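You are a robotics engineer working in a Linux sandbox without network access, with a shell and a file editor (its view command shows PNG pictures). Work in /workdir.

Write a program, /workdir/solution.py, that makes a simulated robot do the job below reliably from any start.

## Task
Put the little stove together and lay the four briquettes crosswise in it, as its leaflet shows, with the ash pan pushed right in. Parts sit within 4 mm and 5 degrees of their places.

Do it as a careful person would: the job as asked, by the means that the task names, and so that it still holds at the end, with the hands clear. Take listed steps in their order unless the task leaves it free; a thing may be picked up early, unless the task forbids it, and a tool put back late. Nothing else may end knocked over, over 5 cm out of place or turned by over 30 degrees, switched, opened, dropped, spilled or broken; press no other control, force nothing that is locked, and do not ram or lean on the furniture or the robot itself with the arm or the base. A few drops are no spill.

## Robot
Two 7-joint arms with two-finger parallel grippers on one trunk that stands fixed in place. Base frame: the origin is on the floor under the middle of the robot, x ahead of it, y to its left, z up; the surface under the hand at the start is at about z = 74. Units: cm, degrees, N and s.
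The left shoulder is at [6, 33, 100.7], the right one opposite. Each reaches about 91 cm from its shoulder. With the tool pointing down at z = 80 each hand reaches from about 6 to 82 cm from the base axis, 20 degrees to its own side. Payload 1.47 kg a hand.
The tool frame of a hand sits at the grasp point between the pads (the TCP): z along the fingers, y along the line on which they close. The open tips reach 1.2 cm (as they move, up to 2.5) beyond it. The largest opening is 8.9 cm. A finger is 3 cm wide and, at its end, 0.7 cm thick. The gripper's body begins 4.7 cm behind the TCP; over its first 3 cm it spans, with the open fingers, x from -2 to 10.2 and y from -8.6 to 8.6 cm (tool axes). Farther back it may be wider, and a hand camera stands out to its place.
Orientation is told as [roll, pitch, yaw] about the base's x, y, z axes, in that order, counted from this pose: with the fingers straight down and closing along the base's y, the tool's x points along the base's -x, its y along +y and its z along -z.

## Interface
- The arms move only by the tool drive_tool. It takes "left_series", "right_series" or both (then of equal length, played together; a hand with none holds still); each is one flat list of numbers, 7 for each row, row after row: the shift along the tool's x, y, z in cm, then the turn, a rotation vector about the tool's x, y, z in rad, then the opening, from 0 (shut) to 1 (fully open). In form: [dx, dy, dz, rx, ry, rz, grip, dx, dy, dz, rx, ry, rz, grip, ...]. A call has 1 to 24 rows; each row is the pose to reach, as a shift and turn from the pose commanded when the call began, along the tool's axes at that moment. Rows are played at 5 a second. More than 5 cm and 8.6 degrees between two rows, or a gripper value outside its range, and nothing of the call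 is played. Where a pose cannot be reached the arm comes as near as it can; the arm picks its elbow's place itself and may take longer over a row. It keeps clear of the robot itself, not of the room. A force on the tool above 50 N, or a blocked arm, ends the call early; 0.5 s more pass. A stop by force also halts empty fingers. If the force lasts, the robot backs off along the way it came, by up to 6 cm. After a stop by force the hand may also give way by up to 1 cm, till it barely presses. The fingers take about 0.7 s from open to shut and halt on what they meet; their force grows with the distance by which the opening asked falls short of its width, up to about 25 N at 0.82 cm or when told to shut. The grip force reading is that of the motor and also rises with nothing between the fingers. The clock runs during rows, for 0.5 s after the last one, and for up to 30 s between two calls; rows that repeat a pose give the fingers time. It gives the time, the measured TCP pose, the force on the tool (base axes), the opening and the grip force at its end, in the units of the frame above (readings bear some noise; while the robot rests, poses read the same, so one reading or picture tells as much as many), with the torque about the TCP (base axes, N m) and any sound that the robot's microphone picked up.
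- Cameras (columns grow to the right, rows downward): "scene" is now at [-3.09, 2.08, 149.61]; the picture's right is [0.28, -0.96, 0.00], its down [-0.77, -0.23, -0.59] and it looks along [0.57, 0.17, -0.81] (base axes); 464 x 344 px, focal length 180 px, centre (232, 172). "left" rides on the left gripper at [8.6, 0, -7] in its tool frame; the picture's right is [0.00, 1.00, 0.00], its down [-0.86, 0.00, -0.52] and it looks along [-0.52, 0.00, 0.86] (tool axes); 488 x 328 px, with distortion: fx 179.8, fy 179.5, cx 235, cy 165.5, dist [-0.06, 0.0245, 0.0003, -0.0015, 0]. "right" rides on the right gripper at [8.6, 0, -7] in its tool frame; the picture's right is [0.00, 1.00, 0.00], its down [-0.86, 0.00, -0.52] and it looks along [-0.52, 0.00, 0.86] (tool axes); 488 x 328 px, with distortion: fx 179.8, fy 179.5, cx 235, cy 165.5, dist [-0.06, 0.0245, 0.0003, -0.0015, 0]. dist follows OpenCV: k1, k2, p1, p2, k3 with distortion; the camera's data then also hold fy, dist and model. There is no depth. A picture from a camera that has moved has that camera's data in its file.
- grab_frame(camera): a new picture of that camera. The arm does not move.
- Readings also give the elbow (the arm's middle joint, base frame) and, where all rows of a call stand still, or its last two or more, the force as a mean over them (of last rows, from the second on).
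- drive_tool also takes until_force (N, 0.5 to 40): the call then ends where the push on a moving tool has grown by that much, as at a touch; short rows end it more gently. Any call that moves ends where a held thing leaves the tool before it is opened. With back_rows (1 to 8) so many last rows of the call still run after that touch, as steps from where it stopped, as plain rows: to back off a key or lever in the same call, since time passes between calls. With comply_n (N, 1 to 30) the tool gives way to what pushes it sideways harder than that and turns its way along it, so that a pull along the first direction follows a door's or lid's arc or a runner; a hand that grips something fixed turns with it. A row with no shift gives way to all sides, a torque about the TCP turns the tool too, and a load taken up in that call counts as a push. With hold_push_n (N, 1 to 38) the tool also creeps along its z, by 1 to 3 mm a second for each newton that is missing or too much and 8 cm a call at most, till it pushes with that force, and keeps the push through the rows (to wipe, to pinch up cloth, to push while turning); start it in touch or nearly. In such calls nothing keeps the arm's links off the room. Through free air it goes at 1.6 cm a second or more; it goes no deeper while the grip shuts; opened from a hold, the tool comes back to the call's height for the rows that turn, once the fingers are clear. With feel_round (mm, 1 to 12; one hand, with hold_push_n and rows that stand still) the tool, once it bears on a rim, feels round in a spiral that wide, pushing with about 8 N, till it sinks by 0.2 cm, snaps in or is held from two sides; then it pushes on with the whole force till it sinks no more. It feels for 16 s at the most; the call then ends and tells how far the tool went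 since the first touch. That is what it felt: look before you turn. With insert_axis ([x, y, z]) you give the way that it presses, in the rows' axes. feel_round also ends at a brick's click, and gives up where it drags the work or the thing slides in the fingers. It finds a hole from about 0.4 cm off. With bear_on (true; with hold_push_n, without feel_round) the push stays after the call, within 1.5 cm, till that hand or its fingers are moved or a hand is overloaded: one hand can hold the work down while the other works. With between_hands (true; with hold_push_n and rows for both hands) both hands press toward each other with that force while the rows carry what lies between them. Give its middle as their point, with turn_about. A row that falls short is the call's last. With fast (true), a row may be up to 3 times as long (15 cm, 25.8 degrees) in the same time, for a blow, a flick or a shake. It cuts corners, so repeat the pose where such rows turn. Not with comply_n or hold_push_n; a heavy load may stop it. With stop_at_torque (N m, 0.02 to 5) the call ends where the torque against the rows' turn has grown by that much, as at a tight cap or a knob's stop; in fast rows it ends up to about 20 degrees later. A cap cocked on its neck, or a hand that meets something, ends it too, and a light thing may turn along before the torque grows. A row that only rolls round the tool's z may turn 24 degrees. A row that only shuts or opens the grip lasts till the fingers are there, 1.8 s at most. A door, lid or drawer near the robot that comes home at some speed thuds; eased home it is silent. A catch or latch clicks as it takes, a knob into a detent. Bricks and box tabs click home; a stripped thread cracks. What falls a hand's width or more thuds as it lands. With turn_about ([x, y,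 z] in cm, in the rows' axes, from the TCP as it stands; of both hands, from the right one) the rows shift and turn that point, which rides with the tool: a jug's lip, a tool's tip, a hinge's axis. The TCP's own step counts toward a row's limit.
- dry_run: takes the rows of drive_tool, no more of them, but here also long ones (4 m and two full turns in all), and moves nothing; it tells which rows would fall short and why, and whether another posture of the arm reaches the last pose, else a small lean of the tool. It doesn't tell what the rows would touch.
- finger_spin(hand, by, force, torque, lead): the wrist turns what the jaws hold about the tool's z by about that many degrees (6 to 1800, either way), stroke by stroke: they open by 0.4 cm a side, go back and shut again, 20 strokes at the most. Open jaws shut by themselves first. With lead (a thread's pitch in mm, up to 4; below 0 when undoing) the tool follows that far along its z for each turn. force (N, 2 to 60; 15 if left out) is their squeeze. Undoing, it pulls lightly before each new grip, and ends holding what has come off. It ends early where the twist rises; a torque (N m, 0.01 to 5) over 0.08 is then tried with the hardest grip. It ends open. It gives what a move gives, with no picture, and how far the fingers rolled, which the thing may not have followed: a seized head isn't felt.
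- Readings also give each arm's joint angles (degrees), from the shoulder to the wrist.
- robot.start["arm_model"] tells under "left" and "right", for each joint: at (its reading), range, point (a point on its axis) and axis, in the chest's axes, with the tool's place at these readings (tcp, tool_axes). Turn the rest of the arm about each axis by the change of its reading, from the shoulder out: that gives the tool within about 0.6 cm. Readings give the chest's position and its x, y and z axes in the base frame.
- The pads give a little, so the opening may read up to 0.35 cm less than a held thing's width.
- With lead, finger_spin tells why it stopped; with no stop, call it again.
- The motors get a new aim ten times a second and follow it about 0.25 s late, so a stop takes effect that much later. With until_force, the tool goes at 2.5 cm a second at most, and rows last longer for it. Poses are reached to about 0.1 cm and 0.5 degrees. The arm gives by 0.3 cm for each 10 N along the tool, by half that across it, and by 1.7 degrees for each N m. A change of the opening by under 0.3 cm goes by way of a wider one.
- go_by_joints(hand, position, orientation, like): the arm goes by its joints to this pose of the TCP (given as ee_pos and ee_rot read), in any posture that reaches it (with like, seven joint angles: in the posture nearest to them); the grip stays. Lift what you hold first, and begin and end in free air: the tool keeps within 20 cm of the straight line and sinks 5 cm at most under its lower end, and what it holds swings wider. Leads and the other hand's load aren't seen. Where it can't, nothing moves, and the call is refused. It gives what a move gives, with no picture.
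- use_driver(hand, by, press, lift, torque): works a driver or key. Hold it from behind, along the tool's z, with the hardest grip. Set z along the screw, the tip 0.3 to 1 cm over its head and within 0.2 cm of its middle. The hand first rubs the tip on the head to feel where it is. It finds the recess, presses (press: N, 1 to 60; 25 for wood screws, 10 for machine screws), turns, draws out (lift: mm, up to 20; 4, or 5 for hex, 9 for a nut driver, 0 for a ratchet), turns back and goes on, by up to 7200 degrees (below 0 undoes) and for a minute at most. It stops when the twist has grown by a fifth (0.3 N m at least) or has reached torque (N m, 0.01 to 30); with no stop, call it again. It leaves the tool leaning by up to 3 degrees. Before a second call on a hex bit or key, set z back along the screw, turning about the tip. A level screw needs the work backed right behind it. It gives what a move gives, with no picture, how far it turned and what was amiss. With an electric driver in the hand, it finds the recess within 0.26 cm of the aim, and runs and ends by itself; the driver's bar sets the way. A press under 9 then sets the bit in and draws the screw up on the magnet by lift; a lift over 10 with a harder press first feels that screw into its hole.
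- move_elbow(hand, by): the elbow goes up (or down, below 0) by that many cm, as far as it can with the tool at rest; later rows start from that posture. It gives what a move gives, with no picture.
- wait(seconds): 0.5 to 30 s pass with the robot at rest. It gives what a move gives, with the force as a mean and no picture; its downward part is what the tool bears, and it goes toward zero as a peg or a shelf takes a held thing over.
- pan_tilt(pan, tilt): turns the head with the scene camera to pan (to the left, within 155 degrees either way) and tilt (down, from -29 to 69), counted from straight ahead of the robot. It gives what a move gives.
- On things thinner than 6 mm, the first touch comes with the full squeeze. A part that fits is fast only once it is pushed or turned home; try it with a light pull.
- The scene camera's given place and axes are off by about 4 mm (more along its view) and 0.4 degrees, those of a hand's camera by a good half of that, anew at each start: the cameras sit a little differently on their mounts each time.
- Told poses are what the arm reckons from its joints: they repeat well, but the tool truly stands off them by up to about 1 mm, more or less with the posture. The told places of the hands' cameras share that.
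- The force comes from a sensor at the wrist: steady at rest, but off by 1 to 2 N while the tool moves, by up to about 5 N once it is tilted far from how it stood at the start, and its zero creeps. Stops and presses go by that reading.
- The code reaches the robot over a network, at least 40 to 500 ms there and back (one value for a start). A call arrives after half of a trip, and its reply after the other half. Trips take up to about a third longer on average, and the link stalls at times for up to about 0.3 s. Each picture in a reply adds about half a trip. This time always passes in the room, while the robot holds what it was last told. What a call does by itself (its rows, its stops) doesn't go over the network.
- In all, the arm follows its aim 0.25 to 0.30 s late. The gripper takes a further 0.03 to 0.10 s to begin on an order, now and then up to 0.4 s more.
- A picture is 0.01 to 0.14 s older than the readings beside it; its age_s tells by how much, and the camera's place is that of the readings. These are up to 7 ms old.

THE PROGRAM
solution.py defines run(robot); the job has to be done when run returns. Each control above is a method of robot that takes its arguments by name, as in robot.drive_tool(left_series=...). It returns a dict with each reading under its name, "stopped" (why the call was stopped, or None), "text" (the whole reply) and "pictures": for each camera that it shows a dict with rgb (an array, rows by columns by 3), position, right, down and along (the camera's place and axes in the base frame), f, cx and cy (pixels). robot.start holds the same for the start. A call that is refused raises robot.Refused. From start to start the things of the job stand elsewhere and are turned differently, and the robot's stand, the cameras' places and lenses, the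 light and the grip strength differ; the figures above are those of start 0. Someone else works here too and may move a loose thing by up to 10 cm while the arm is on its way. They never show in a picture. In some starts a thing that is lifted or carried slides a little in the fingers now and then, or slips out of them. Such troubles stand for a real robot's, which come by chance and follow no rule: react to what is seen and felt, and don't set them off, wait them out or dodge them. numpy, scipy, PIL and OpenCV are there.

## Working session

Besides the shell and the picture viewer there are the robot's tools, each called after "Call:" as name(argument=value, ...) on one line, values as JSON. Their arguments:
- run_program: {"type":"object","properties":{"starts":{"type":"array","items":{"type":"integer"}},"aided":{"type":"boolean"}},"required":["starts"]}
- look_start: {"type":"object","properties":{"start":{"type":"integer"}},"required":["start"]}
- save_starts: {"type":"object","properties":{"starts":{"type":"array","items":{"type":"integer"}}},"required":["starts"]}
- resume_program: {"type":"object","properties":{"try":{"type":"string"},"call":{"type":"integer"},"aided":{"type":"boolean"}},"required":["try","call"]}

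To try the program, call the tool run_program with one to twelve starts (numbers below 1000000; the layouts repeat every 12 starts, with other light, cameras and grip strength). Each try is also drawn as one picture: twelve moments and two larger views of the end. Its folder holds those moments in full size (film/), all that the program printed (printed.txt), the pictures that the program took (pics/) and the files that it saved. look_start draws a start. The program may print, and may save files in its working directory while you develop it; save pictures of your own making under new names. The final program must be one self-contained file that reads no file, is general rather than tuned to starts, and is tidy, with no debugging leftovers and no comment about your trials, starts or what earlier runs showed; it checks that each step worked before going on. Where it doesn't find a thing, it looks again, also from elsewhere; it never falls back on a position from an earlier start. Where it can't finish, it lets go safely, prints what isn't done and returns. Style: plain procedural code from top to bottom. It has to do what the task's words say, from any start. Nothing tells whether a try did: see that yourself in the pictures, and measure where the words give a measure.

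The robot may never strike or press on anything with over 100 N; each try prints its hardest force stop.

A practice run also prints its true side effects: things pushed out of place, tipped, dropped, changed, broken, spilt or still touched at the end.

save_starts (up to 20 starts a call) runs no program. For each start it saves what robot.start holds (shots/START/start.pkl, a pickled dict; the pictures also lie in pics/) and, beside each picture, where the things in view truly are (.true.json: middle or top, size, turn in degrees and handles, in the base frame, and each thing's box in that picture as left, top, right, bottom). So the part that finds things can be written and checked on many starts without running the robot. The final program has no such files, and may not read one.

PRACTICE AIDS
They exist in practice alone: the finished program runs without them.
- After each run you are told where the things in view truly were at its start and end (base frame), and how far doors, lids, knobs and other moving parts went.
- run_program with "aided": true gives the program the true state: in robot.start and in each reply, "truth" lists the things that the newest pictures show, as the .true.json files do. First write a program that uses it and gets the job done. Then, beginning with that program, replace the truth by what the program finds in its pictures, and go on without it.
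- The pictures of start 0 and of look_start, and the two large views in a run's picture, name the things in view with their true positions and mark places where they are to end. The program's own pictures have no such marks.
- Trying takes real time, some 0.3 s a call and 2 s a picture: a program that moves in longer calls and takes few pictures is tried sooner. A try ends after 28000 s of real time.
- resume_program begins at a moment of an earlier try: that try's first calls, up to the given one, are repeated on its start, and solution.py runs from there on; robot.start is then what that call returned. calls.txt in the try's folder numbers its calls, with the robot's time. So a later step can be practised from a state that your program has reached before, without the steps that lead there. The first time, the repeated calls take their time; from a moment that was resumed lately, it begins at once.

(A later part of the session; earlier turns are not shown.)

Call:
run_program(starts=[0,1,2,3,4,5,6,7,8,9,10,11], aided=true)

```text
start 0: the program ran to its end; ended at 948 s after 426 calls; force stops 0; side effects: none; picture: runs/013_start0/film.png
truly, at the start (base frame, cm): stove frame middle [67.8, -1.0, 81.5], turned -95.0 degrees; ash pan middle [43.0, 5.4, 75.8], turned -88.0 degrees; grate middle [53.6, 32.6, 74.8], turned 162.0 degrees; test briquette middle [74.2, -14.2, 75.7], turned 6.0 degrees; test briquette middle [72.5, -20.2, 75.7], turned -176.0 degrees; test briquette middle [72.0, -25.9, 75.7], turned 0.0 degrees; test briquette middle [74.7, -32.4, 75.7], turned -170.0 degrees; narrow clay tile middle [66.9, 29.5, 79.0], turned -90.0 degrees; narrow clay tile middle [70.3, 29.5, 79.0], turned -90.0 degrees; wide clay tile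 middle [73.7, 29.5, 79.0], turned -90.0 degrees; wide clay tile middle [77.1, 29.5, 79.0], turned -90.0 degrees; pot rest middle [41.2, -17.4, 75.0], turned -117.0 degrees; pot rest middle [61.8, -23.7, 75.0], turned -176.0 degrees; press pipe middle [58.5, -40.5, 77.7], turned -90.0 degrees; press pipe middle [66.5, -40.0, 77.7], turned -90.0 degrees; address label middle [59.5, 75.5, 81.5], turned -90.0 degrees
truly, at the end (base frame, cm): stove frame middle [57.1, 4.6, 81.5], turned -72.0 degrees; ash pan middle [55.2, 3.9, 76.3], turned -72.0 degrees; grate middle [58.7, 5.1, 79.2], turned 108.0 degrees; test briquette middle [59.6, 2.7, 84.2], turned 18.0 degrees; test briquette middle [56.2, 4.4, 80.7], turned 108.0 degrees; test briquette middle [61.2, 6.1, 80.7], turned 108.0 degrees; test briquette middle [57.8, 7.7, 84.2], turned -162.0 degrees; narrow clay tile middle [61.2, -2.0, 83.2], turned 18.0 degrees; narrow clay tile middle [56.4, 12.4, 83.2], turned 18.0 degrees; wide clay tile middle [65.3, 7.3, 83.2], turned -72.0 degrees; wide clay tile middle [52.3, 3.0, 83.2], turned -72.0 degrees; pot rest middle [60.6, -0.2, 88.6], turned -72.0 degrees; pot rest middle [57.0, 10.6, 88.6], turned 109.0 degrees; stove leaflet middle [89.4, -1.0, 94.3], turned -90.0 degrees; press pipe middle [66.5, -40.0, 77.7], turned -90.0 degrees; wrapped briquette middle [42.0, 63.7, 75.9], turned 4.0 degrees
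TROUBLE pot rest the frame is not where it was
TROUBLE pot rest the frame is not where it was
TROUBLE pot rest the frame is not where it was
missing ['pot rest']

start 1: the program ran to its end; ended at 617 s after 323 calls; force stops 0; side effects: none; picture: runs/013_start1/film.png
truly, at the start (base frame, cm): stove frame middle [63.5, 8.5, 81.5], turned -87.0 degrees; ash pan middle [41.7, 25.3, 75.8], turned -79.0 degrees; grate middle [46.4, 46.9, 74.8], turned -16.0 degrees; test briquette middle [72.8, -4.5, 75.7], turned -3.0 degrees; test briquette middle [71.6, -10.3, 75.7], turned -179.0 degrees; test briquette middle [72.1, -16.2, 75.7], turned -5.0 degrees; test briquette middle [74.6, -22.7, 75.7], turned -171.0 degrees; narrow clay tile middle [65.5, 36.0, 79.0], turned -76.0 degrees; narrow clay tile middle [68.8, 36.8, 79.0], turned -76.0 degrees; wide clay tile middle [72.2, 37.6, 79.0], turned -76.0 degrees; wide clay tile middle [75.5, 38.4, 79.0], turned -76.0 degrees; pot rest middle [47.1, -11.4, 75.0], turned 22.0 degrees; pot rest middle [60.1, -14.1, 75.0], turned -167.0 degrees; wrapped briquette middle [42.0, 73.7, 75.9], turned 4.0 degrees; wrapped briquette middle [42.0, 81.1, 75.9], turned 2.0 degrees; ejector disc middle [50.5, -31.5, 74.8], turned -90.0 degrees
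truly, at the end (base frame, cm): stove frame middle [48.8, 12.1, 81.5], turned -55.0 degrees; ash pan middle [47.2, 11.0, 76.3], turned -55.0 degrees; grate middle [50.4, 13.1, 79.2], turned -55.0 degrees; test briquette middle [52.5, 14.5, 80.7], turned -55.0 degrees; test briquette middle [51.9, 11.0, 84.2], turned -145.0 degrees; test briquette middle [48.2, 11.7, 80.7], turned -56.0 degrees; test briquette middle [48.8, 15.5, 84.2], turned -146.0 degrees; narrow clay tile middle [54.6, 6.9, 83.2], turned 35.0 degrees; narrow clay tile middle [46.0, 19.5, 83.2], turned 35.0 degrees; wide clay tile middle [55.8, 16.9, 83.2], turned -55.0 degrees; wide clay tile middle [44.6, 9.2, 83.2], turned -55.0 degrees; pot rest middle [53.5, 8.4, 88.6], turned -56.0 degrees; pot rest middle [47.0, 17.9, 88.6], turned 124.0 degrees; guide plate middle [51.3, -59.0, 75.7], turned -90.0 degrees; plate rest middle [51.3, -59.0, 74.6], turned -90.0 degrees; wrapped briquette middle [42.0, 73.7, 75.9], turned 4.0 degrees

start 2: the program ran to its end; ended at 811 s after 433 calls; force stops 0; side effects: none; picture: runs/013_start2/film.png
truly, at the start (base frame, cm): stove frame middle [65.8, 10.5, 81.5], turned -91.0 degrees; ash pan middle [42.8, 14.8, 75.8], turned -89.0 degrees; grate middle [32.1, 32.0, 74.8], turned -167.0 degrees; test briquette middle [71.9, -3.6, 75.7], turned -2.0 degrees; test briquette middle [73.3, -9.4, 75.7], turned 179.0 degrees; test briquette middle [73.0, -15.3, 75.7], turned 3.0 degrees; test briquette middle [70.8, -24.4, 75.7], turned -178.0 degrees; narrow clay tile middle [60.3, 37.3, 79.0], turned -108.0 degrees; narrow clay tile middle [63.5, 36.3, 79.0], turned -108.0 degrees; wide clay tile middle [66.8, 35.3,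 79.0], turned -108.0 degrees; wide clay tile middle [70.0, 34.3, 79.0], turned -108.0 degrees; pot rest middle [33.8, -1.0, 75.0], turned 52.0 degrees; pot rest middle [58.1, -9.3, 75.0], turned 150.0 degrees; press pipe middle [58.5, -30.5, 77.7], turned -90.0 degrees; ejector disc middle [50.5, -31.5, 74.8], turned -90.0 degrees; wrapped briquette middle [42.0, 73.7, 75.9], turned 4.0 degrees
truly, at the end (base frame, cm): stove frame middle [51.6, 11.1, 81.5], turned -45.0 degrees; ash pan middle [50.2, 9.6, 76.3], turned -45.0 degrees; grate middle [52.9, 12.3, 79.2], turned 135.0 degrees; test briquette middle [54.8, 14.1, 80.7], turned -44.0 degrees; test briquette middle [50.9, 14.2, 84.2], turned -135.0 degrees; test briquette middle [54.8, 10.5, 84.2], turned 44.0 degrees; test briquette middle [50.8, 10.4, 80.7], turned -45.0 degrees; narrow clay tile middle [58.3, 6.9, 83.2], turned -135.0 degrees; narrow clay tile middle [47.6, 17.7, 83.2], turned -135.0 degrees; wide clay tile middle [57.7, 17.1, 83.2], turned 135.0 degrees; wide clay tile middle [48.1, 7.5, 83.2], turned 135.0 degrees; pot rest middle [56.9, 8.2, 88.6], turned -45.0 degrees; pot rest middle [48.9, 16.4, 88.6], turned 135.0 degrees; guide plate middle [51.3, -59.0, 75.7], turned -90.0 degrees; plate rest middle [51.3, -59.0, 74.6], turned -90.0 degrees; wrapped briquette middle [42.0, 73.7, 75.9], turned 4.0 degrees
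TROUBLE narrow tile the narrow tile does not go down into its place
TROUBLE pot rest the pot rest does not go down into its place

start 3: the program ran to its end; ended at 552 s after 259 calls; force stops 0; side effects: none; picture: runs/013_start3/film.png
truly, at the start (base frame, cm): stove frame middle [66.2, 2.8, 81.5], turned -89.0 degrees; ash pan middle [39.3, 14.8, 75.8], turned -48.0 degrees; grate middle [50.9, 39.8, 74.8], turned 165.0 degrees; test briquette middle [72.0, -9.3, 75.7], turned 0.0 degrees; test briquette middle [72.9, -14.9, 75.7], turned 175.0 degrees; test briquette middle [75.6, -20.7, 75.7], turned 2.0 degrees; test briquette middle [71.4, -27.6, 75.7], turned -170.0 degrees; narrow clay tile middle [64.7, 25.3, 79.0], turned -67.0 degrees; narrow clay tile middle [67.8, 26.7, 79.0], turned -67.0 degrees; wide clay tile middle [70.9, 28.0, 79.0], turned -67.0 degrees; wide clay tile middle [74.1, 29.4, 79.0], turned -67.0 degrees; pot rest middle [42.6, -8.4, 75.0], turned 93.0 degrees; pot rest middle [58.2, -16.8, 75.0], turned -161.0 degrees; wrapped briquette middle [42.0, 68.7, 75.9], turned 4.0 degrees; address label middle [59.5, 80.5, 81.5], turned -90.0 degrees; wrapped briquette middle [42.0, 76.1, 75.9], turned 2.0 degrees
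truly, at the end (base frame, cm): stove frame middle [50.3, 10.2, 81.5], turned -66.0 degrees; ash pan middle [48.5, 9.3, 76.3], turned -65.0 degrees; grate middle [51.9, 11.0, 79.2], turned 114.0 degrees; test briquette middle [49.5, 9.9, 80.7], turned 115.0 degrees; test briquette middle [53.1, 8.5, 84.2], turned -156.0 degrees; test briquette middle [75.8, -20.7, 78.9], turned 3.0 degrees; test briquette middle [54.2, 12.2, 80.7], turned -66.0 degrees; narrow clay tile middle [64.7, 25.3, 79.0], turned -67.0 degrees; narrow clay tile middle [67.8, 26.7, 79.0], turned -67.0 degrees; wide clay tile middle [70.9, 28.0, 79.0], turned -67.0 degrees; wide clay tile middle [74.1, 29.4, 79.0], turned -67.0 degrees; pot rest middle [42.6, -8.4, 75.0], turned 93.0 degrees; pot rest middle [58.2, -16.8, 75.0], turned -161.0 degrees; stove leaflet middle [89.4, 4.0, 94.3], turned -90.0 degrees; guide plate middle [51.3, -64.0, 75.7], turned -90.0 degrees; slotted block middle [69.4, 27.4, 75.3], turned -67.0 degrees
TROUBLE briquette the briquette does not go down into its place
TROUBLE briquette the briquette is not where it was
TROUBLE briquette the briquette is not where it was
missing []

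start 4: the program ran to its end; ended at 773 s after 369 calls; force stops 0; side effects: none; picture: runs/013_start4/film.png
truly, at the start (base frame, cm): stove frame middle [66.5, -1.3, 81.5], turned -96.0 degrees; ash pan middle [43.6, 17.7, 75.8], turned 141.0 degrees; grate middle [53.1, 39.4, 74.8], turned 7.0 degrees; test briquette middle [72.0, -14.3, 75.7], turned 0.0 degrees; test briquette middle [72.2, -20.3, 75.7], turned 176.0 degrees; test briquette middle [74.1, -26.0, 75.7], turned 3.0 degrees; test briquette middle [70.9, -33.6, 75.7], turned -173.0 degrees; narrow clay tile middle [66.2, 30.2, 79.0], turned -91.0 degrees; narrow clay tile middle [69.6, 30.1, 79.0], turned -91.0 degrees; wide clay tile middle [73.0, 30.0, 79.0], turned -91.0 degrees; wide clay tile middle [76.4, 29.9, 79.0], turned -91.0 degrees; pot rest middle [37.0, -15.4, 75.0], turned 104.0 degrees; pot rest middle [53.6, -22.2, 75.0], turned 172.0 degrees; wrapped briquette middle [42.0, 63.7, 75.9], turned 4.0 degrees; wrapped briquette middle [42.0, 71.1, 75.9], turned 2.0 degrees; ejector disc middle [50.5, -41.5, 74.8], turned -90.0 degrees
truly, at the end (base frame, cm): stove frame middle [58.0, 3.3, 81.5], turned -75.0 degrees; ash pan middle [56.1, 2.8, 76.3], turned -75.0 degrees; grate middle [59.8, 3.8, 79.2], turned -75.0 degrees; test briquette middle [62.3, 4.5, 80.7], turned 105.0 degrees; test briquette middle [60.5, 1.1, 84.2], turned -165.0 degrees; test briquette middle [59.1, 6.4, 84.2], turned 15.0 degrees; test briquette middle [57.2, 3.0, 80.7], turned -75.0 degrees; narrow clay tile middle [61.8, -3.6, 83.2], turned 15.0 degrees; wide clay tile middle [66.3, 5.5, 83.2], turned -75.0 degrees; wide clay tile middle [53.2, 1.9, 83.2],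 turned -75.0 degrees; pot rest middle [58.2, 9.3, 88.6], turned 105.0 degrees; pot rest middle [61.2, -1.7, 88.6], turned -75.0 degrees; wrapped briquette middle [42.0, 63.7, 75.9], turned 4.0 degrees; ejector disc middle [50.0, -49.5, 74.8], turned -90.0 degrees; wrapped briquette middle [42.0, 71.1, 75.9], turned 2.0 degrees; guide plate middle [51.3, -69.0, 75.7], turned -90.0 degrees
TROUBLE wide tile the wide tile does not go down into its place

start 5: the program ran to its end; ended at 730 s after 375 calls; force stops 0; side effects: none; picture: runs/013_start5/film.png
truly, at the start (base frame, cm): stove frame middle [67.5, -1.2, 81.5], turned -93.0 degrees; ash pan middle [45.8, 14.1, 75.8], turned -99.0 degrees; grate middle [43.6, 34.2, 74.8], turned -155.0 degrees; test briquette middle [73.6, -14.7, 75.7], turned 3.0 degrees; test briquette middle [70.2, -20.2, 75.7], turned -178.0 degrees; test briquette middle [72.0, -25.9, 75.7], turned 0.0 degrees; test briquette middle [59.7, -29.6, 75.7], turned -169.0 degrees; narrow clay tile middle [66.9, 29.5, 79.0], turned -90.0 degrees; narrow clay tile middle [70.3, 29.5, 79.0], turned -90.0 degrees; wide clay tile middle [73.7, 29.5, 79.0], turned -90.0 degrees; wide clay tile middle [77.1, 29.5, 79.0], turned -90.0 degrees; pot rest middle [43.4, -2.8, 75.0], turned -66.0 degrees; pot rest middle [48.8, -25.8, 75.0], turned -8.0 degrees; wrapped briquette middle [42.0, 63.7, 75.9], turned 4.0 degrees; wrapped briquette middle [42.0, 71.1, 75.9], turned 2.0 degrees; ejector disc middle [50.5, -41.5, 74.8], turned -90.0 degrees
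truly, at the end (base frame, cm): stove frame middle [47.3, 15.0, 81.5], turned -62.0 degrees; ash pan middle [45.6, 14.0, 76.3], turned -62.0 degrees; grate middle [48.9, 15.8, 79.2], turned 118.0 degrees; test briquette middle [47.6, 18.3, 84.2], turned 28.0 degrees; test briquette middle [50.1, 13.5, 84.2], turned -152.0 degrees; test briquette middle [46.4, 14.5, 80.7], turned -63.0 degrees; test briquette middle [51.3, 17.0, 80.7], turned -62.0 degrees; narrow clay tile middle [52.4, 9.1, 83.2], turned 28.0 degrees; narrow clay tile middle [45.4, 22.6, 83.2], turned 28.0 degrees; wide clay tile middle [55.0, 18.9, 83.2], turned -62.0 degrees; wide clay tile middle [42.8, 12.5, 83.2], turned -62.0 degrees; pot rest middle [51.5, 10.8, 88.6], turned -62.0 degrees; pot rest middle [46.1, 20.8, 88.6], turned 118.0 degrees; wrapped briquette middle [42.0, 63.7, 75.9], turned 4.0 degrees; wrapped briquette middle [42.0, 71.1, 75.9], turned 2.0 degrees; ejector disc middle [50.0, -49.5, 74.8], turned -90.0 degrees

start 6: the program ran to its end; ended at 1047 s after 484 calls; force stops 0; side effects: none; picture: runs/013_start6/film.png
truly, at the start (base frame, cm): stove frame middle [65.3, 9.0, 81.5], turned -90.0 degrees; ash pan middle [54.7, 27.0, 75.8], turned -90.0 degrees; grate middle [49.3, 45.7, 74.8], turned 134.0 degrees; test briquette middle [64.8, -3.9, 75.7], turned -11.0 degrees; test briquette middle [73.1, -13.3, 75.7], turned -109.0 degrees; test briquette middle [60.1, -18.7, 75.7], turned -81.0 degrees; test briquette middle [72.0, -21.7, 75.7], turned -180.0 degrees; narrow clay tile middle [66.9, 39.5, 79.0], turned -90.0 degrees; narrow clay tile middle [70.3, 39.5, 79.0], turned -90.0 degrees; wide clay tile middle [73.7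, 39.5, 79.0], turned -90.0 degrees; wide clay tile middle [77.1, 39.5, 79.0], turned -90.0 degrees; pot rest middle [48.8, -15.3, 75.0], turned 28.0 degrees; pot rest middle [39.2, 7.0, 75.0], turned -19.0 degrees; wrapped briquette middle [42.0, 73.7, 75.9], turned 4.0 degrees; wrapped briquette middle [42.0, 81.1, 75.9], turned 2.0 degrees; firelighter box middle [58.0, 73.5, 75.5], turned -2.0 degrees
truly, at the end (base frame, cm): stove frame middle [52.8, 11.0, 81.5], turned -50.0 degrees; ash pan middle [51.3, 9.6, 76.3], turned -49.0 degrees; grate middle [54.2, 12.1, 79.2], turned 130.0 degrees; test briquette middle [56.2, 13.9, 80.7], turned -49.0 degrees; test briquette middle [52.1, 10.5, 80.7], turned -50.0 degrees; test briquette middle [56.0, 10.1, 84.2], turned -140.0 degrees; test briquette middle [52.4, 14.1, 84.2], turned -140.0 degrees; narrow clay tile middle [59.1, 6.4, 83.2], turned 41.0 degrees; narrow clay tile middle [49.3, 17.9, 83.2], turned 40.0 degrees; wide clay tile middle [59.3, 16.6, 83.2], turned -49.0 degrees; wide clay tile middle [49.0, 7.7, 83.2], turned 130.0 degrees; pot rest middle [48.8, -15.3, 75.0], turned 28.0 degrees; pot rest middle [57.8, 7.8, 88.6], turned -50.0 degrees; press pipe middle [66.5, -30.0, 77.7], turned -90.0 degrees; core pin middle [75.0, -31.1, 79.5], turned -90.0 degrees; press pipe middle [58.5, -30.5, 77.7], turned -90.0 degrees
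TROUBLE narrow tile the narrow tile catches on its way down
TROUBLE pot rest the frame is not where it was
missing ['pot rest']

start 7: the program ran to its end; ended at 700 s after 332 calls; force stops 0; side effects: none; picture: runs/013_start7/film.png
truly, at the start (base frame, cm): stove frame middle [49.3, -1.3, 81.5], turned -178.0 degrees; ash pan middle [54.7, 17.0, 75.8], turned -90.0 degrees; grate middle [52.1, 35.9, 74.8], turned 144.0 degrees; test briquette middle [73.6, -9.2, 75.7], turned 84.0 degrees; test briquette middle [72.0, -20.1, 75.7], turned -180.0 degrees; test briquette middle [72.0, -25.9, 75.7], turned 0.0 degrees; test briquette middle [72.0, -31.7, 75.7], turned -180.0 degrees; narrow clay tile middle [66.9, 29.5, 79.0], turned -90.0 degrees; narrow clay tile middle [70.3, 29.5, 79.0], turned -90.0 degrees; wide clay tile middle [73.7, 29.5, 79.0], turned -90.0 degrees; wide clay tile middle [77.1, 29.5, 79.0], turned -90.0 degrees; pot rest middle [46.1, -30.7, 75.0], turned 114.0 degrees; pot rest middle [59.6, -23.0, 75.0], turned -180.0 degrees; wrapped briquette middle [42.0, 63.7, 75.9], turned 4.0 degrees; wrapped briquette middle [42.0, 71.1, 75.9], turned 2.0 degrees; press pipe middle [58.5, -40.5, 77.7], turned -90.0 degrees
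truly, at the end (base frame, cm): stove frame middle [49.3, -1.3, 81.5], turned -178.0 degrees; ash pan middle [49.2, 0.6, 76.3], turned -178.0 degrees; grate middle [49.5, -3.1, 79.2], turned -178.0 degrees; test briquette middle [49.6, -5.7, 80.7], turned -178.0 degrees; test briquette middle [49.4, -0.5, 80.7], turned -177.0 degrees; test briquette middle [52.1, -2.9, 84.2], turned 92.0 degrees; test briquette middle [46.7, -3.1, 84.2], turned -88.0 degrees; narrow clay tile middle [41.9, -3.4, 83.2], turned -88.0 degrees; narrow clay tile middle [57.1, -2.8, 83.2], turned -88.0 degrees; wide clay tile middle [49.7, -9.9, 83.2], turned 2.0 degrees; wide clay tile middle [49.2, 3.7, 83.2], turned 2.0 degrees; pot rest middle [43.7, -3.3, 88.6], turned -178.0 degrees; pot rest middle [55.1, -2.8, 88.6], turned 2.0 degrees; wrapped briquette middle [42.0, 63.7, 75.9], turned 4.0 degrees; wrapped briquette middle [42.0, 71.1, 75.9], turned 2.0 degrees; ejector disc middle [50.0, -49.5, 74.8], turned -90.0 degrees
TROUBLE pot rest the pot rest is not where it was

start 8: the program ran to its end; ended at 639 s after 331 calls; force stops 0; side effects: none; picture: runs/013_start8/film.png
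truly, at the start (base frame, cm): stove frame middle [50.8, -11.9, 81.5], turned -15.0 degrees; ash pan middle [54.7, 7.0, 75.8], turned -90.0 degrees; grate middle [53.8, 28.0, 74.8], turned 145.0 degrees; test briquette middle [72.0, -24.3, 75.7], turned 0.0 degrees; test briquette middle [72.0, -30.1, 75.7], turned -180.0 degrees; test briquette middle [72.0, -35.9, 75.7], turned 0.0 degrees; test briquette middle [72.0, -41.7, 75.7], turned -180.0 degrees; narrow clay tile middle [66.9, 19.5, 79.0], turned -90.0 degrees; narrow clay tile middle [70.3, 19.5, 79.0], turned -90.0 degrees; wide clay tile middle [73.7, 19.5, 79.0], turned -90.0 degrees; wide clay tile middle [77.1, 19.5, 79.0], turned -90.0 degrees; pot rest middle [71.4, -9.2, 75.0], turned -176.0 degrees; pot rest middle [59.6, -33.0, 75.0], turned -180.0 degrees; wrapped briquette middle [42.0, 53.7, 75.9], turned 4.0 degrees; wrapped briquette middle [42.0, 61.1, 75.9], turned 2.0 degrees; address label middle [59.5, 65.5, 81.5], turned -90.0 degrees
truly, at the end (base frame, cm): stove frame middle [48.8, -8.4, 81.5], turned -15.0 degrees; ash pan middle [48.3, -10.4, 76.3], turned -15.0 degrees; grate middle [49.3, -6.7, 79.2], turned 165.0 degrees; test briquette middle [50.0, -4.1, 80.7], turned -15.0 degrees; test briquette middle [46.6, -6.0, 84.2], turned -105.0 degrees; test briquette middle [51.9, -7.3, 84.2], turned 75.0 degrees; test briquette middle [48.6, -9.2, 80.7], turned 165.0 degrees; narrow clay tile middle [56.6, -8.8, 83.2], turned -106.0 degrees; narrow clay tile middle [41.9, -4.7, 83.2], turned -106.0 degrees; wide clay tile middle [51.1, -0.2, 83.2], turned -15.0 degrees; wide clay tile middle [47.4, -13.3, 83.2], turned -15.0 degrees; pot rest middle [43.7, -5.2, 88.6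], turned 165.0 degrees; pot rest middle [54.7, -8.2, 88.6], turned -15.0 degrees; wrapped briquette middle [42.0, 53.7, 75.9], turned 4.0 degrees; wrapped briquette middle [42.0, 61.1, 75.9], turned 2.0 degrees; ejector disc middle [50.0, -59.5, 74.8], turned -90.0 degrees

start 9: the program ran to its end; ended at 930 s after 416 calls; force stops 0; side effects: none; picture: runs/013_start9/film.png
truly, at the start (base frame, cm): stove frame middle [66.4, 8.2, 81.5], turned -89.0 degrees; ash pan middle [55.8, 30.7, 75.8], turned -90.0 degrees; grate middle [55.6, 49.5, 74.8], turned -53.0 degrees; test briquette middle [72.0, -4.3, 75.7], turned 0.0 degrees; test briquette middle [58.8, -5.0, 75.7], turned 168.0 degrees; test briquette middle [74.3, -15.0, 75.7], turned 7.0 degrees; test briquette middle [67.0, -21.7, 75.7], turned -176.0 degrees; narrow clay tile middle [68.4, 39.8, 79.0], turned -91.0 degrees; narrow clay tile middle [71.8, 39.8, 79.0], turned -91.0 degrees; wide clay tile middle [75.2, 39.7, 79.0], turned -91.0 degrees; wide clay tile middle [78.6, 39.7, 79.0], turned -91.0 degrees; pot rest middle [41.0, 2.7, 75.0], turned -28.0 degrees; pot rest middle [51.2, -14.8, 75.0], turned -98.0 degrees; wrapped briquette middle [42.0, 73.7, 75.9], turned 4.0 degrees; wrapped briquette middle [42.0, 81.1, 75.9], turned 2.0 degrees; firelighter box middle [58.0, 73.5, 75.5], turned -2.0 degrees
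truly, at the end (base frame, cm): stove frame middle [49.6, 13.8, 81.5], turned -48.0 degrees; ash pan middle [48.1, 12.5, 76.3], turned -48.0 degrees; grate middle [51.0, 15.0, 79.2], turned -48.0 degrees; test briquette middle [52.8, 13.0, 84.2], turned 42.0 degrees; test briquette middle [52.9, 16.6, 80.7], turned 132.0 degrees; test briquette middle [49.3, 17.0, 84.2], turned 42.0 degrees; test briquette middle [48.9, 13.4, 80.7], turned -48.0 degrees; narrow clay tile middle [56.0, 9.4, 83.2], turned 42.0 degrees; narrow clay tile middle [45.8, 20.8, 83.2], turned 42.0 degrees; wide clay tile middle [56.0, 19.4, 83.2], turned -48.0 degrees; wide clay tile middle [45.8, 10.4, 83.2], turned -48.0 degrees; pot rest middle [54.7, 10.7, 88.6], turned -48.0 degrees; pot rest middle [47.1, 19.2, 88.6], turned 132.0 degrees; guide plate middle [51.3, -59.0, 75.7], turned -90.0 degrees; plate rest middle [51.3, -59.0, 74.6], turned -90.0 degrees; wrapped briquette middle [42.0, 73.7, 75.9], turned 4.0 degrees

start 10: the program ran to its end; ended at 707 s after 350 calls; force stops 0; side effects: none; picture: runs/013_start10/film.png
truly, at the start (base frame, cm): stove frame middle [66.1, 9.2, 81.5], turned -98.0 degrees; ash pan middle [54.2, 28.5, 75.8], turned -83.0 degrees; grate middle [55.4, 46.2, 74.8], turned 140.0 degrees; test briquette middle [75.8, -4.4, 75.7], turned 3.0 degrees; test briquette middle [73.5, -10.1, 75.7], turned 177.0 degrees; test briquette middle [74.0, -17.0, 75.7], turned -17.0 degrees; test briquette middle [74.9, -24.8, 75.7], turned 178.0 degrees; narrow clay tile middle [67.3, 39.3, 79.0], turned -90.0 degrees; narrow clay tile middle [70.7, 39.3, 79.0], turned -90.0 degrees; wide clay tile middle [74.1, 39.3, 79.0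], turned -90.0 degrees; wide clay tile middle [77.5, 39.3, 79.0], turned -90.0 degrees; pot rest middle [55.2, -13.2, 75.0], turned 57.0 degrees; pot rest middle [38.9, -12.3, 75.0], turned -12.0 degrees; wrapped briquette middle [42.0, 73.7, 75.9], turned 4.0 degrees; wrapped briquette middle [42.0, 81.1, 75.9], turned 2.0 degrees; firelighter box middle [58.0, 73.5, 75.5], turned -2.0 degrees
truly, at the end (base frame, cm): stove frame middle [54.0, 10.0, 81.5], turned -50.0 degrees; ash pan middle [52.5, 8.6, 76.3], turned -50.0 degrees; grate middle [55.4, 11.1, 79.2], turned 130.0 degrees; test briquette middle [57.1, 9.1, 84.2], turned 41.0 degrees; test briquette middle [53.4, 9.5, 80.7], turned 129.0 degrees; test briquette middle [57.4, 12.8, 80.7], turned 130.0 degrees; test briquette middle [53.7, 13.1, 84.2], turned -140.0 degrees; narrow clay tile middle [60.3, 5.3, 83.2], turned 41.0 degrees; narrow clay tile middle [50.4, 16.9, 83.2], turned 40.0 degrees; wide clay tile middle [60.6, 15.5, 83.2], turned -49.0 degrees; wide clay tile middle [50.2, 6.7, 83.2], turned -49.0 degrees; pot rest middle [51.6, 15.5, 88.6], turned 130.0 degrees; pot rest middle [59.0, 6.8, 88.6], turned -50.0 degrees; guide plate middle [51.3, -59.0, 75.7], turned -90.0 degrees; plate rest middle [51.3, -59.0, 74.6], turned -90.0 degrees; wrapped briquette middle [42.0, 73.7, 75.9], turned 4.0 degrees
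TROUBLE pot rest the pot rest is not where it was

start 11: the program ran to its end; ended at 901 s after 423 calls; force stops 0; side effects: none; picture: runs/013_start11/film.png
truly, at the start (base frame, cm): stove frame middle [67.4, 18.4, 81.5], turned -170.0 degrees; ash pan middle [47.1, 22.9, 75.8], turned 164.0 degrees; grate middle [52.9, 40.4, 74.8], turned -4.0 degrees; test briquette middle [72.5, -1.9, 75.7], turned 8.0 degrees; test briquette middle [71.2, -10.0, 75.7], turned 171.0 degrees; test briquette middle [72.3, -16.1, 75.7], turned 1.0 degrees; test briquette middle [69.7, -23.2, 75.7], turned 169.0 degrees; narrow clay tile middle [66.2, 38.4, 79.0], turned -89.0 degrees; narrow clay tile middle [69.6, 38.5, 79.0], turned -89.0 degrees; wide clay tile middle [73.0, 38.5, 79.0], turned -89.0 degrees; wide clay tile middle [76.4, 38.6, 79.0], turned -89.0 degrees; pot rest middle [41.0, 1.6, 75.0], turned 148.0 degrees; pot rest middle [56.1, -15.9, 75.0], turned 2.0 degrees; ejector disc middle [50.5, -31.5, 74.8], turned -90.0 degrees; press pipe middle [58.5, -30.5, 77.7], turned -90.0 degrees; wrapped briquette middle [42.0, 73.7, 75.9], turned 4.0 degrees
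truly, at the end (base frame, cm): stove frame middle [56.8, 5.1, 81.5], turned -61.0 degrees; ash pan middle [55.0, 4.0, 76.3], turned -61.0 degrees; grate middle [58.3, 6.0, 79.2], turned -61.0 degrees; test briquette middle [56.9, 8.6, 84.2], turned 28.0 degrees; test briquette middle [56.0, 4.7, 80.7], turned -61.0 degrees; test briquette middle [59.8, 3.5, 84.2], turned 26.0 degrees; test briquette middle [60.7, 7.2, 80.7], turned -61.0 degrees; narrow clay tile middle [62.1, -0.7, 83.2], turned 29.0 degrees; narrow clay tile middle [54.7, 12.7, 83.2], turned 29.0 degrees; wide clay tile middle [73.0, 38.5, 79.0], turned -88.0 degrees; wide clay tile middle [76.4, 38.6, 79.0], turned -89.0 degrees; pot rest middle [41.0, 1.6, 75.0], turned 148.0 degrees; pot rest middle [56.1, -15.9, 75.0], turned 2.0 degrees; stove leaflet middle [89.4, 9.0, 94.3], turned -90.0 degrees; wrapped briquette middle [42.0, 73.7, 75.9], turned 4.0 degrees; press pipe middle [58.5, -30.5, 77.7], turned -90.0 degrees
TROUBLE grate the left hand was stopped: stopped in row 5 (left hand): the held thing left the tool; the commanded pose is now the measured one
TROUBLE briquette the briquette does not go down into its place
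TROUBLE wide tile the wide tile does not go down into its place
missing []
```

```bash
cd /workdir && ls && wc -l src/* && cat build.sh lg.sh && cat src/a_head.py src/b_models.py
```

```text
build.sh
crop.py
dev.py
exp1.py
exp2.py
exp3.py
exp4.py
exp5.py
exp6.py
explib.py
fitdev.py
hooks.py
lg.sh
mont.py
o1.txt
o2.txt
ov.py
pics
q1.pkl
runs
shots
show.py
solution.py
src
start0
t1.py
t10.py
t11.py
t12.py
t13.py
t14.py
t2.py
t3.py
t4.py
t5.py
t6.py
t7.py
t8.py
t9.py
tools.py
   67 src/a_head.py
  118 src/b_models.py
  368 src/c_vision.py
  109 src/d_motion.py
  231 src/e_plan.py
  366 src/f_job.py
 1259 total
#!/bin/bash
cd /workdir; cat src/[a-z]_*.py > solution.py
[ "$1" = dbg ] && cat hooks.py >> solution.py
python -c "import ast;ast.parse(open('solution.py').read())" && wc -l solution.py
#!/bin/bash
# lg.sh run from-pattern [nth] [count]
awk -v p="$2" -v n="${3:-1}" '$0~p{k++} k>=n' /workdir/runs/$1/log.txt | grep -v " look \|File\|~~" | sed -e 's/  */ /g' -e "s/{'until_force': \([0-9.]*\)}/uf\1/" -e 's/\[ /[/g' -e 's/ \]/]/g' -e 's/the force on the tool changed.*/FORCE/' -e 's/; the commanded pose.*//' -e 's/ T \[[^]]*\]//' -e 's/ drive / /' -e 's/measure_//' -e 's/ [0-9.]*s$//' | head -${4:-40} | cut -c1-200
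"""Puts the test stove together as its leaflet shows.

Every part is found in the hand cameras' pictures by its colour and outline, and measured by
fitting a model of its edges. The fits are tight, so each part is measured again in the hand,
together with the frame, just before it goes in. Units: cm, degrees and N.
"""
import functools
import itertools

import cv2
import numpy as np
from numpy.linalg import inv, norm
from scipy.spatial.transform import Rotation

HANDS = ("left", "right")
UP = np.array([0.0, 0.0, 1.0])
TABLE = 74.0   # height of the bench

state = {}   # robot, its last reading, grip orders, camera mounts, table height and colour
parts = []   # the frame, then each other part: kind, pose, and whether it is built in


class Trouble(Exception):
    """A step did not work."""


# ---------------------------------------------------------------- poses

def pose(shift=(0, 0, 0), turn=(0, 0, 0)):
    """A 4 x 4 pose from a shift and a rotation vector in degrees."""
    T = np.eye(4)
    T[:3, :3] = Rotation.from_rotvec(np.array(turn, float), degrees=True).as_matrix()
    T[:3, 3] = shift
    return T


def flat(x, y, z, yaw):
    return pose((x, y, z), (0, 0, yaw))


def placed(T, points):
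    return np.asarray(points, float) @ T[:3, :3].T + T[:3, 3]


def turn_of(T):
    return Rotation.from_matrix(T[:3, :3]).as_rotvec(degrees=True)


def yaw_of(T):
    return np.degrees(np.arctan2(T[1, 0], T[0, 0]))


def wrap(angle):
    return (angle + 180) % 360 - 180


def unit(v):
    return v / np.maximum(norm(v, axis=-1, keepdims=True), 1e-9)


def gap(A, B):
    """Distance and angle between two poses."""
    return norm(A[:3, 3] - B[:3, 3]), norm(turn_of(inv(A) @ B))


DOWN = pose(turn=(0, 180, 0))   # the tool with its fingers straight down



# ---------------------------------------------------------------- shapes of the parts and the hand

def box(xs, ys, zs, mirror=""):
    """A box as its two corners, and its mirror images across the named axes."""
    return [np.sort([[a * xs[0], b * ys[0], zs[0]], [a * xs[1], b * ys[1], zs[1]]], axis=0)
            for a in (1, -1)[:1 + ("x" in mirror)] for b in (1, -1)[:1 + ("y" in mirror)]]


# Each shape stands on z = 0, and the fingers close on it along its y. The frame's front is its -y.
SHAPES = {kind: np.array(boxes) for kind, boxes in {
    "frame": box((-8.6, 8.6), (-7.8, 7.8), (0, 0.5)) + box((-6.15, 6.15), (-11.3, -7.8), (0, 0.5))
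    + box((7, 8.6), (-7.8, 7.8), (0, 4.9), "x") + box((5.8, 7), (-7.8, 7.8), (0, 4.3), "x")
    + box((-7, 7), (6.1, 7.8), (0, 4.9)) + box((-7, 7), (-7.8, -6.1), (3.9, 4.9))
    + box((6.9, 8.6), (6.1, 7.8), (4.3, 13.55), "xy") + box((6.02, 6.9), (5.22, 6.1), (4.3, 13.55), "xy")
    + box((8.34, 8.6), (5.03, 6.1), (4.9, 13.55), "xy") + box((5.83, 6.9), (7.54, 7.8), (4.9, 13.55), "xy"),
    "pan": box((0, 12.92), (-5.6, 5.6), (0, 0.2)) + box((0, 12.92), (5.4, 5.6), (0, 2.55), "y")
    + box((12.72, 12.92), (-5.6, 5.6), (0, 2.55)) + box((-0.27, 0), (-6.2, 6.2), (0, 3.63))
    + box((-4.71, 0), (-0.75, 0.75), (0.67, 2.64)),
    "grate": box((-6.85, 6.85), (-0.78, 0.78), (0, 0.6)) + box((-6.85, 6.85), (3.85, 5.05), (0, 0.6), "y")
    + box((5.82, 6.85), (-4, 4), (0, 0.6), "x")
    + sum((box((1.553 * i - 0.39, 1.553 * i + 0.39), (-4, 4), (0, 0.6)) for i in range(-3, 4)), [])
    + box((-2.96, 2.96), (-0.35, 0.35), (0, 1.68)) + box((-4.47, 4.47), (4.33, 4.77), (0, 1), "y"),
    "briquette": box((-4.8, 4.8), (-1.6, 1.6), (1.1, 2.4)) + box((-4.8, 4.8), (-0.65, 0.65), (0.15, 3.35))
    + box((-4.8, 4.8), (-1.22, 1.22), (0.53, 2.97)),
    "narrow tile": box((-6, 6), (-0.6, 0.6), (0, 8.5)),
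    "wide tile": box((-6.8, 6.8), (-0.6, 0.6), (0, 8.5)),
    "pot rest": box((-8.3, 8.3), (-0.9, 0.9), (0, 0.96)) + box((3.1, 3.7), (0.9, 4.96), (0, 0.96), "x")
    + box((3.1, 3.7), (1.27, 4.96), (0, 1.96), "x"),
}.items()}
PINS = np.array(box((7.35, 8.15), (6.6, 7.4), (13.55, 15.1), "xy"))
RACK_SLOT = np.array(box((-5, 5), (0.7, 1.6), (-0.8, 1.8), "y") + box((-5, 5), (-1.6, 1.6), (-0.8, -0.1)))
BRIQUETTE_SKIN = np.array([[end * (4.3 + 0.7 * np.sin(a)), r * np.cos(b), 1.75 + r * np.sin(b)]
                           for end in (1, -1) for a in np.radians([0, 22, 45, 68, 90])
                           for r in [1.05 + 0.7 * np.cos(a)] for b in np.radians(np.arange(0, 360, 15))])

# The leaflet's steps: each part and its place in the frame.
PLACES = [("pan", flat(0, -7.8, 0.5, 90)), ("grate", flat(0, 0, 4.3, 0)),
          ("briquette", flat(0, 2.68, 4.9, 0)), ("briquette", flat(0, -2.68, 4.9, 0)),
          ("briquette", flat(2.68, 0, 8.4, 90)), ("briquette", flat(-2.68, 0, 8.4, 90)),
          ("narrow tile", flat(7.62, 0, 4.9, 90)), ("narrow tile", flat(-7.62, 0, 4.9, 90)),
          ("wide tile", flat(0, 6.82, 4.9, 0)), ("wide tile", flat(0, -6.82, 4.9, 0)),
          ("pot rest", flat(7.75, 0, 13.55, 90)), ("pot rest", flat(-7.75, 0, 13.55, -90))]

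# The shelf that overhangs the back of the bench, and the leaflets that lean on it
SHELF_EDGE = 79.5
SHELF = [(np.array(box((0, 14), (-70, 70), (4.2, 5.5))), pose((SHELF_EDGE, 0, TABLE))),
         (np.array(box((0, 4), (-70, 70), (0, 35))), pose((SHELF_EDGE, 0, TABLE + 5.5), (0, 32, 0)))]

FULL_OPENING = 8.89


def solid(kind):
    return np.concatenate([SHAPES[kind], PINS]) if kind == "frame" else SHAPES[kind]


def bounds(kind):
    return np.array([[SHAPES[kind][:, 0].min(0), SHAPES[kind][:, 1].max(0)]])


def tip_reach(width):
    """How far the fingertips reach beyond the grasp point; they swing on links."""
    return np.sqrt(5.5 ** 2 - (width / 2 - 0.9) ** 2) - 3.0


def hand_boxes(width):
    w, tip = width / 2, tip_reach(width)
    return np.array(box((-1.6, 1.6), (w, w + 0.75), (tip - 1, tip), "y")
                    + box((-1.6, 1.6), (w, w + 1.2), (tip - 4, tip - 1), "y")
                    + box((-1.6, 1.6), (w + 0.3, w + 2.5), (tip - 6, tip - 3.6), "y")
                    + box((-0.8, 0.8), (w + 1, w + 4), (tip - 7, tip - 5.2), "y")
                    + box((-0.8, 0.8), (1, w + 4.9), (tip - 9.5, tip - 6.2), "y")
                    + box((-2.3, 3.3), (-5.4, 5.4), (-10, -4.7)) + box((-3.9, 3.9), (-5.2, 5.2), (-20, -9))
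                    + box((-5.7, -3), (-1.8, 1.8), (-12, -8.4)) + box((3.7, 8.7), (-1, 1), (-12.8, -9.3))
                    + box((8, 11.5), (-1.3, 1.3), (-9.8, -6.6)))


def distance_to(boxes, points):
    """Distance of each point from the nearest box, below 0 inside it."""
    out = np.maximum(boxes[:, 0] - points[:, None], points[:, None] - boxes[:, 1])
    return (norm(np.maximum(out, 0), axis=2) + np.minimum(out.max(2), 0)).min(1)


def hides(boxes, eye, points):
    """Whether a box stands between the eye and each point."""
    ray = (eye - points)[:, None] + 1e-9
    a, b = (boxes[:, 0] + 0.004 - points[:, None]) / ray, (boxes[:, 1] - 0.004 - points[:, None]) / ray
    enters, leaves = np.minimum(a, b).max(2), np.maximum(a, b).min(2)
    return ((enters < leaves) & (leaves > 0) & (enters < 1)).any(1)


def skin(boxes, step):
    """Points on the outside of the boxes."""
    points = []
    for low, high in boxes:
        grid = np.array(list(itertools.product(
            *[np.linspace(a, b, int(np.ceil((b - a) / step)) + 1) for a, b in zip(low, high)])))
        points.append(grid[(np.isclose(grid, low) | np.isclose(grid, high)).any(1)])
    points = np.concatenate(points)
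    return points[distance_to(boxes, points) > -0.01]


@functools.cache
def edges(kind):
    """Points along the edges of a shape, and the edge's direction at each."""
    boxes, points, directions = SHAPES[kind], [], []
    for axis in range(3):
        along, u, v = np.roll(np.eye(3), -axis, axis=0)
        steps = np.arange((boxes @ along).min() + 0.151, (boxes @ along).max(), min(np.ptp(boxes @ along) / 8, 0.3))
        grid = np.array(list(itertools.product(steps, np.unique(boxes @ u), np.unique(boxes @ v)))) @ [along, u, v]
        for shift in (-0.14, 0.14):
            filled = sum(distance_to(boxes, grid + shift * along + 0.01 * (a * u + b * v)) < 0
                         for a in (1, -1) for b in (1, -1))
            grid = grid[filled % 2 == 1]
        points.append(grid)
        directions.append(np.tile(along, (len(grid), 1)))
    return np.concatenate(points), np.concatenate(directions)
```

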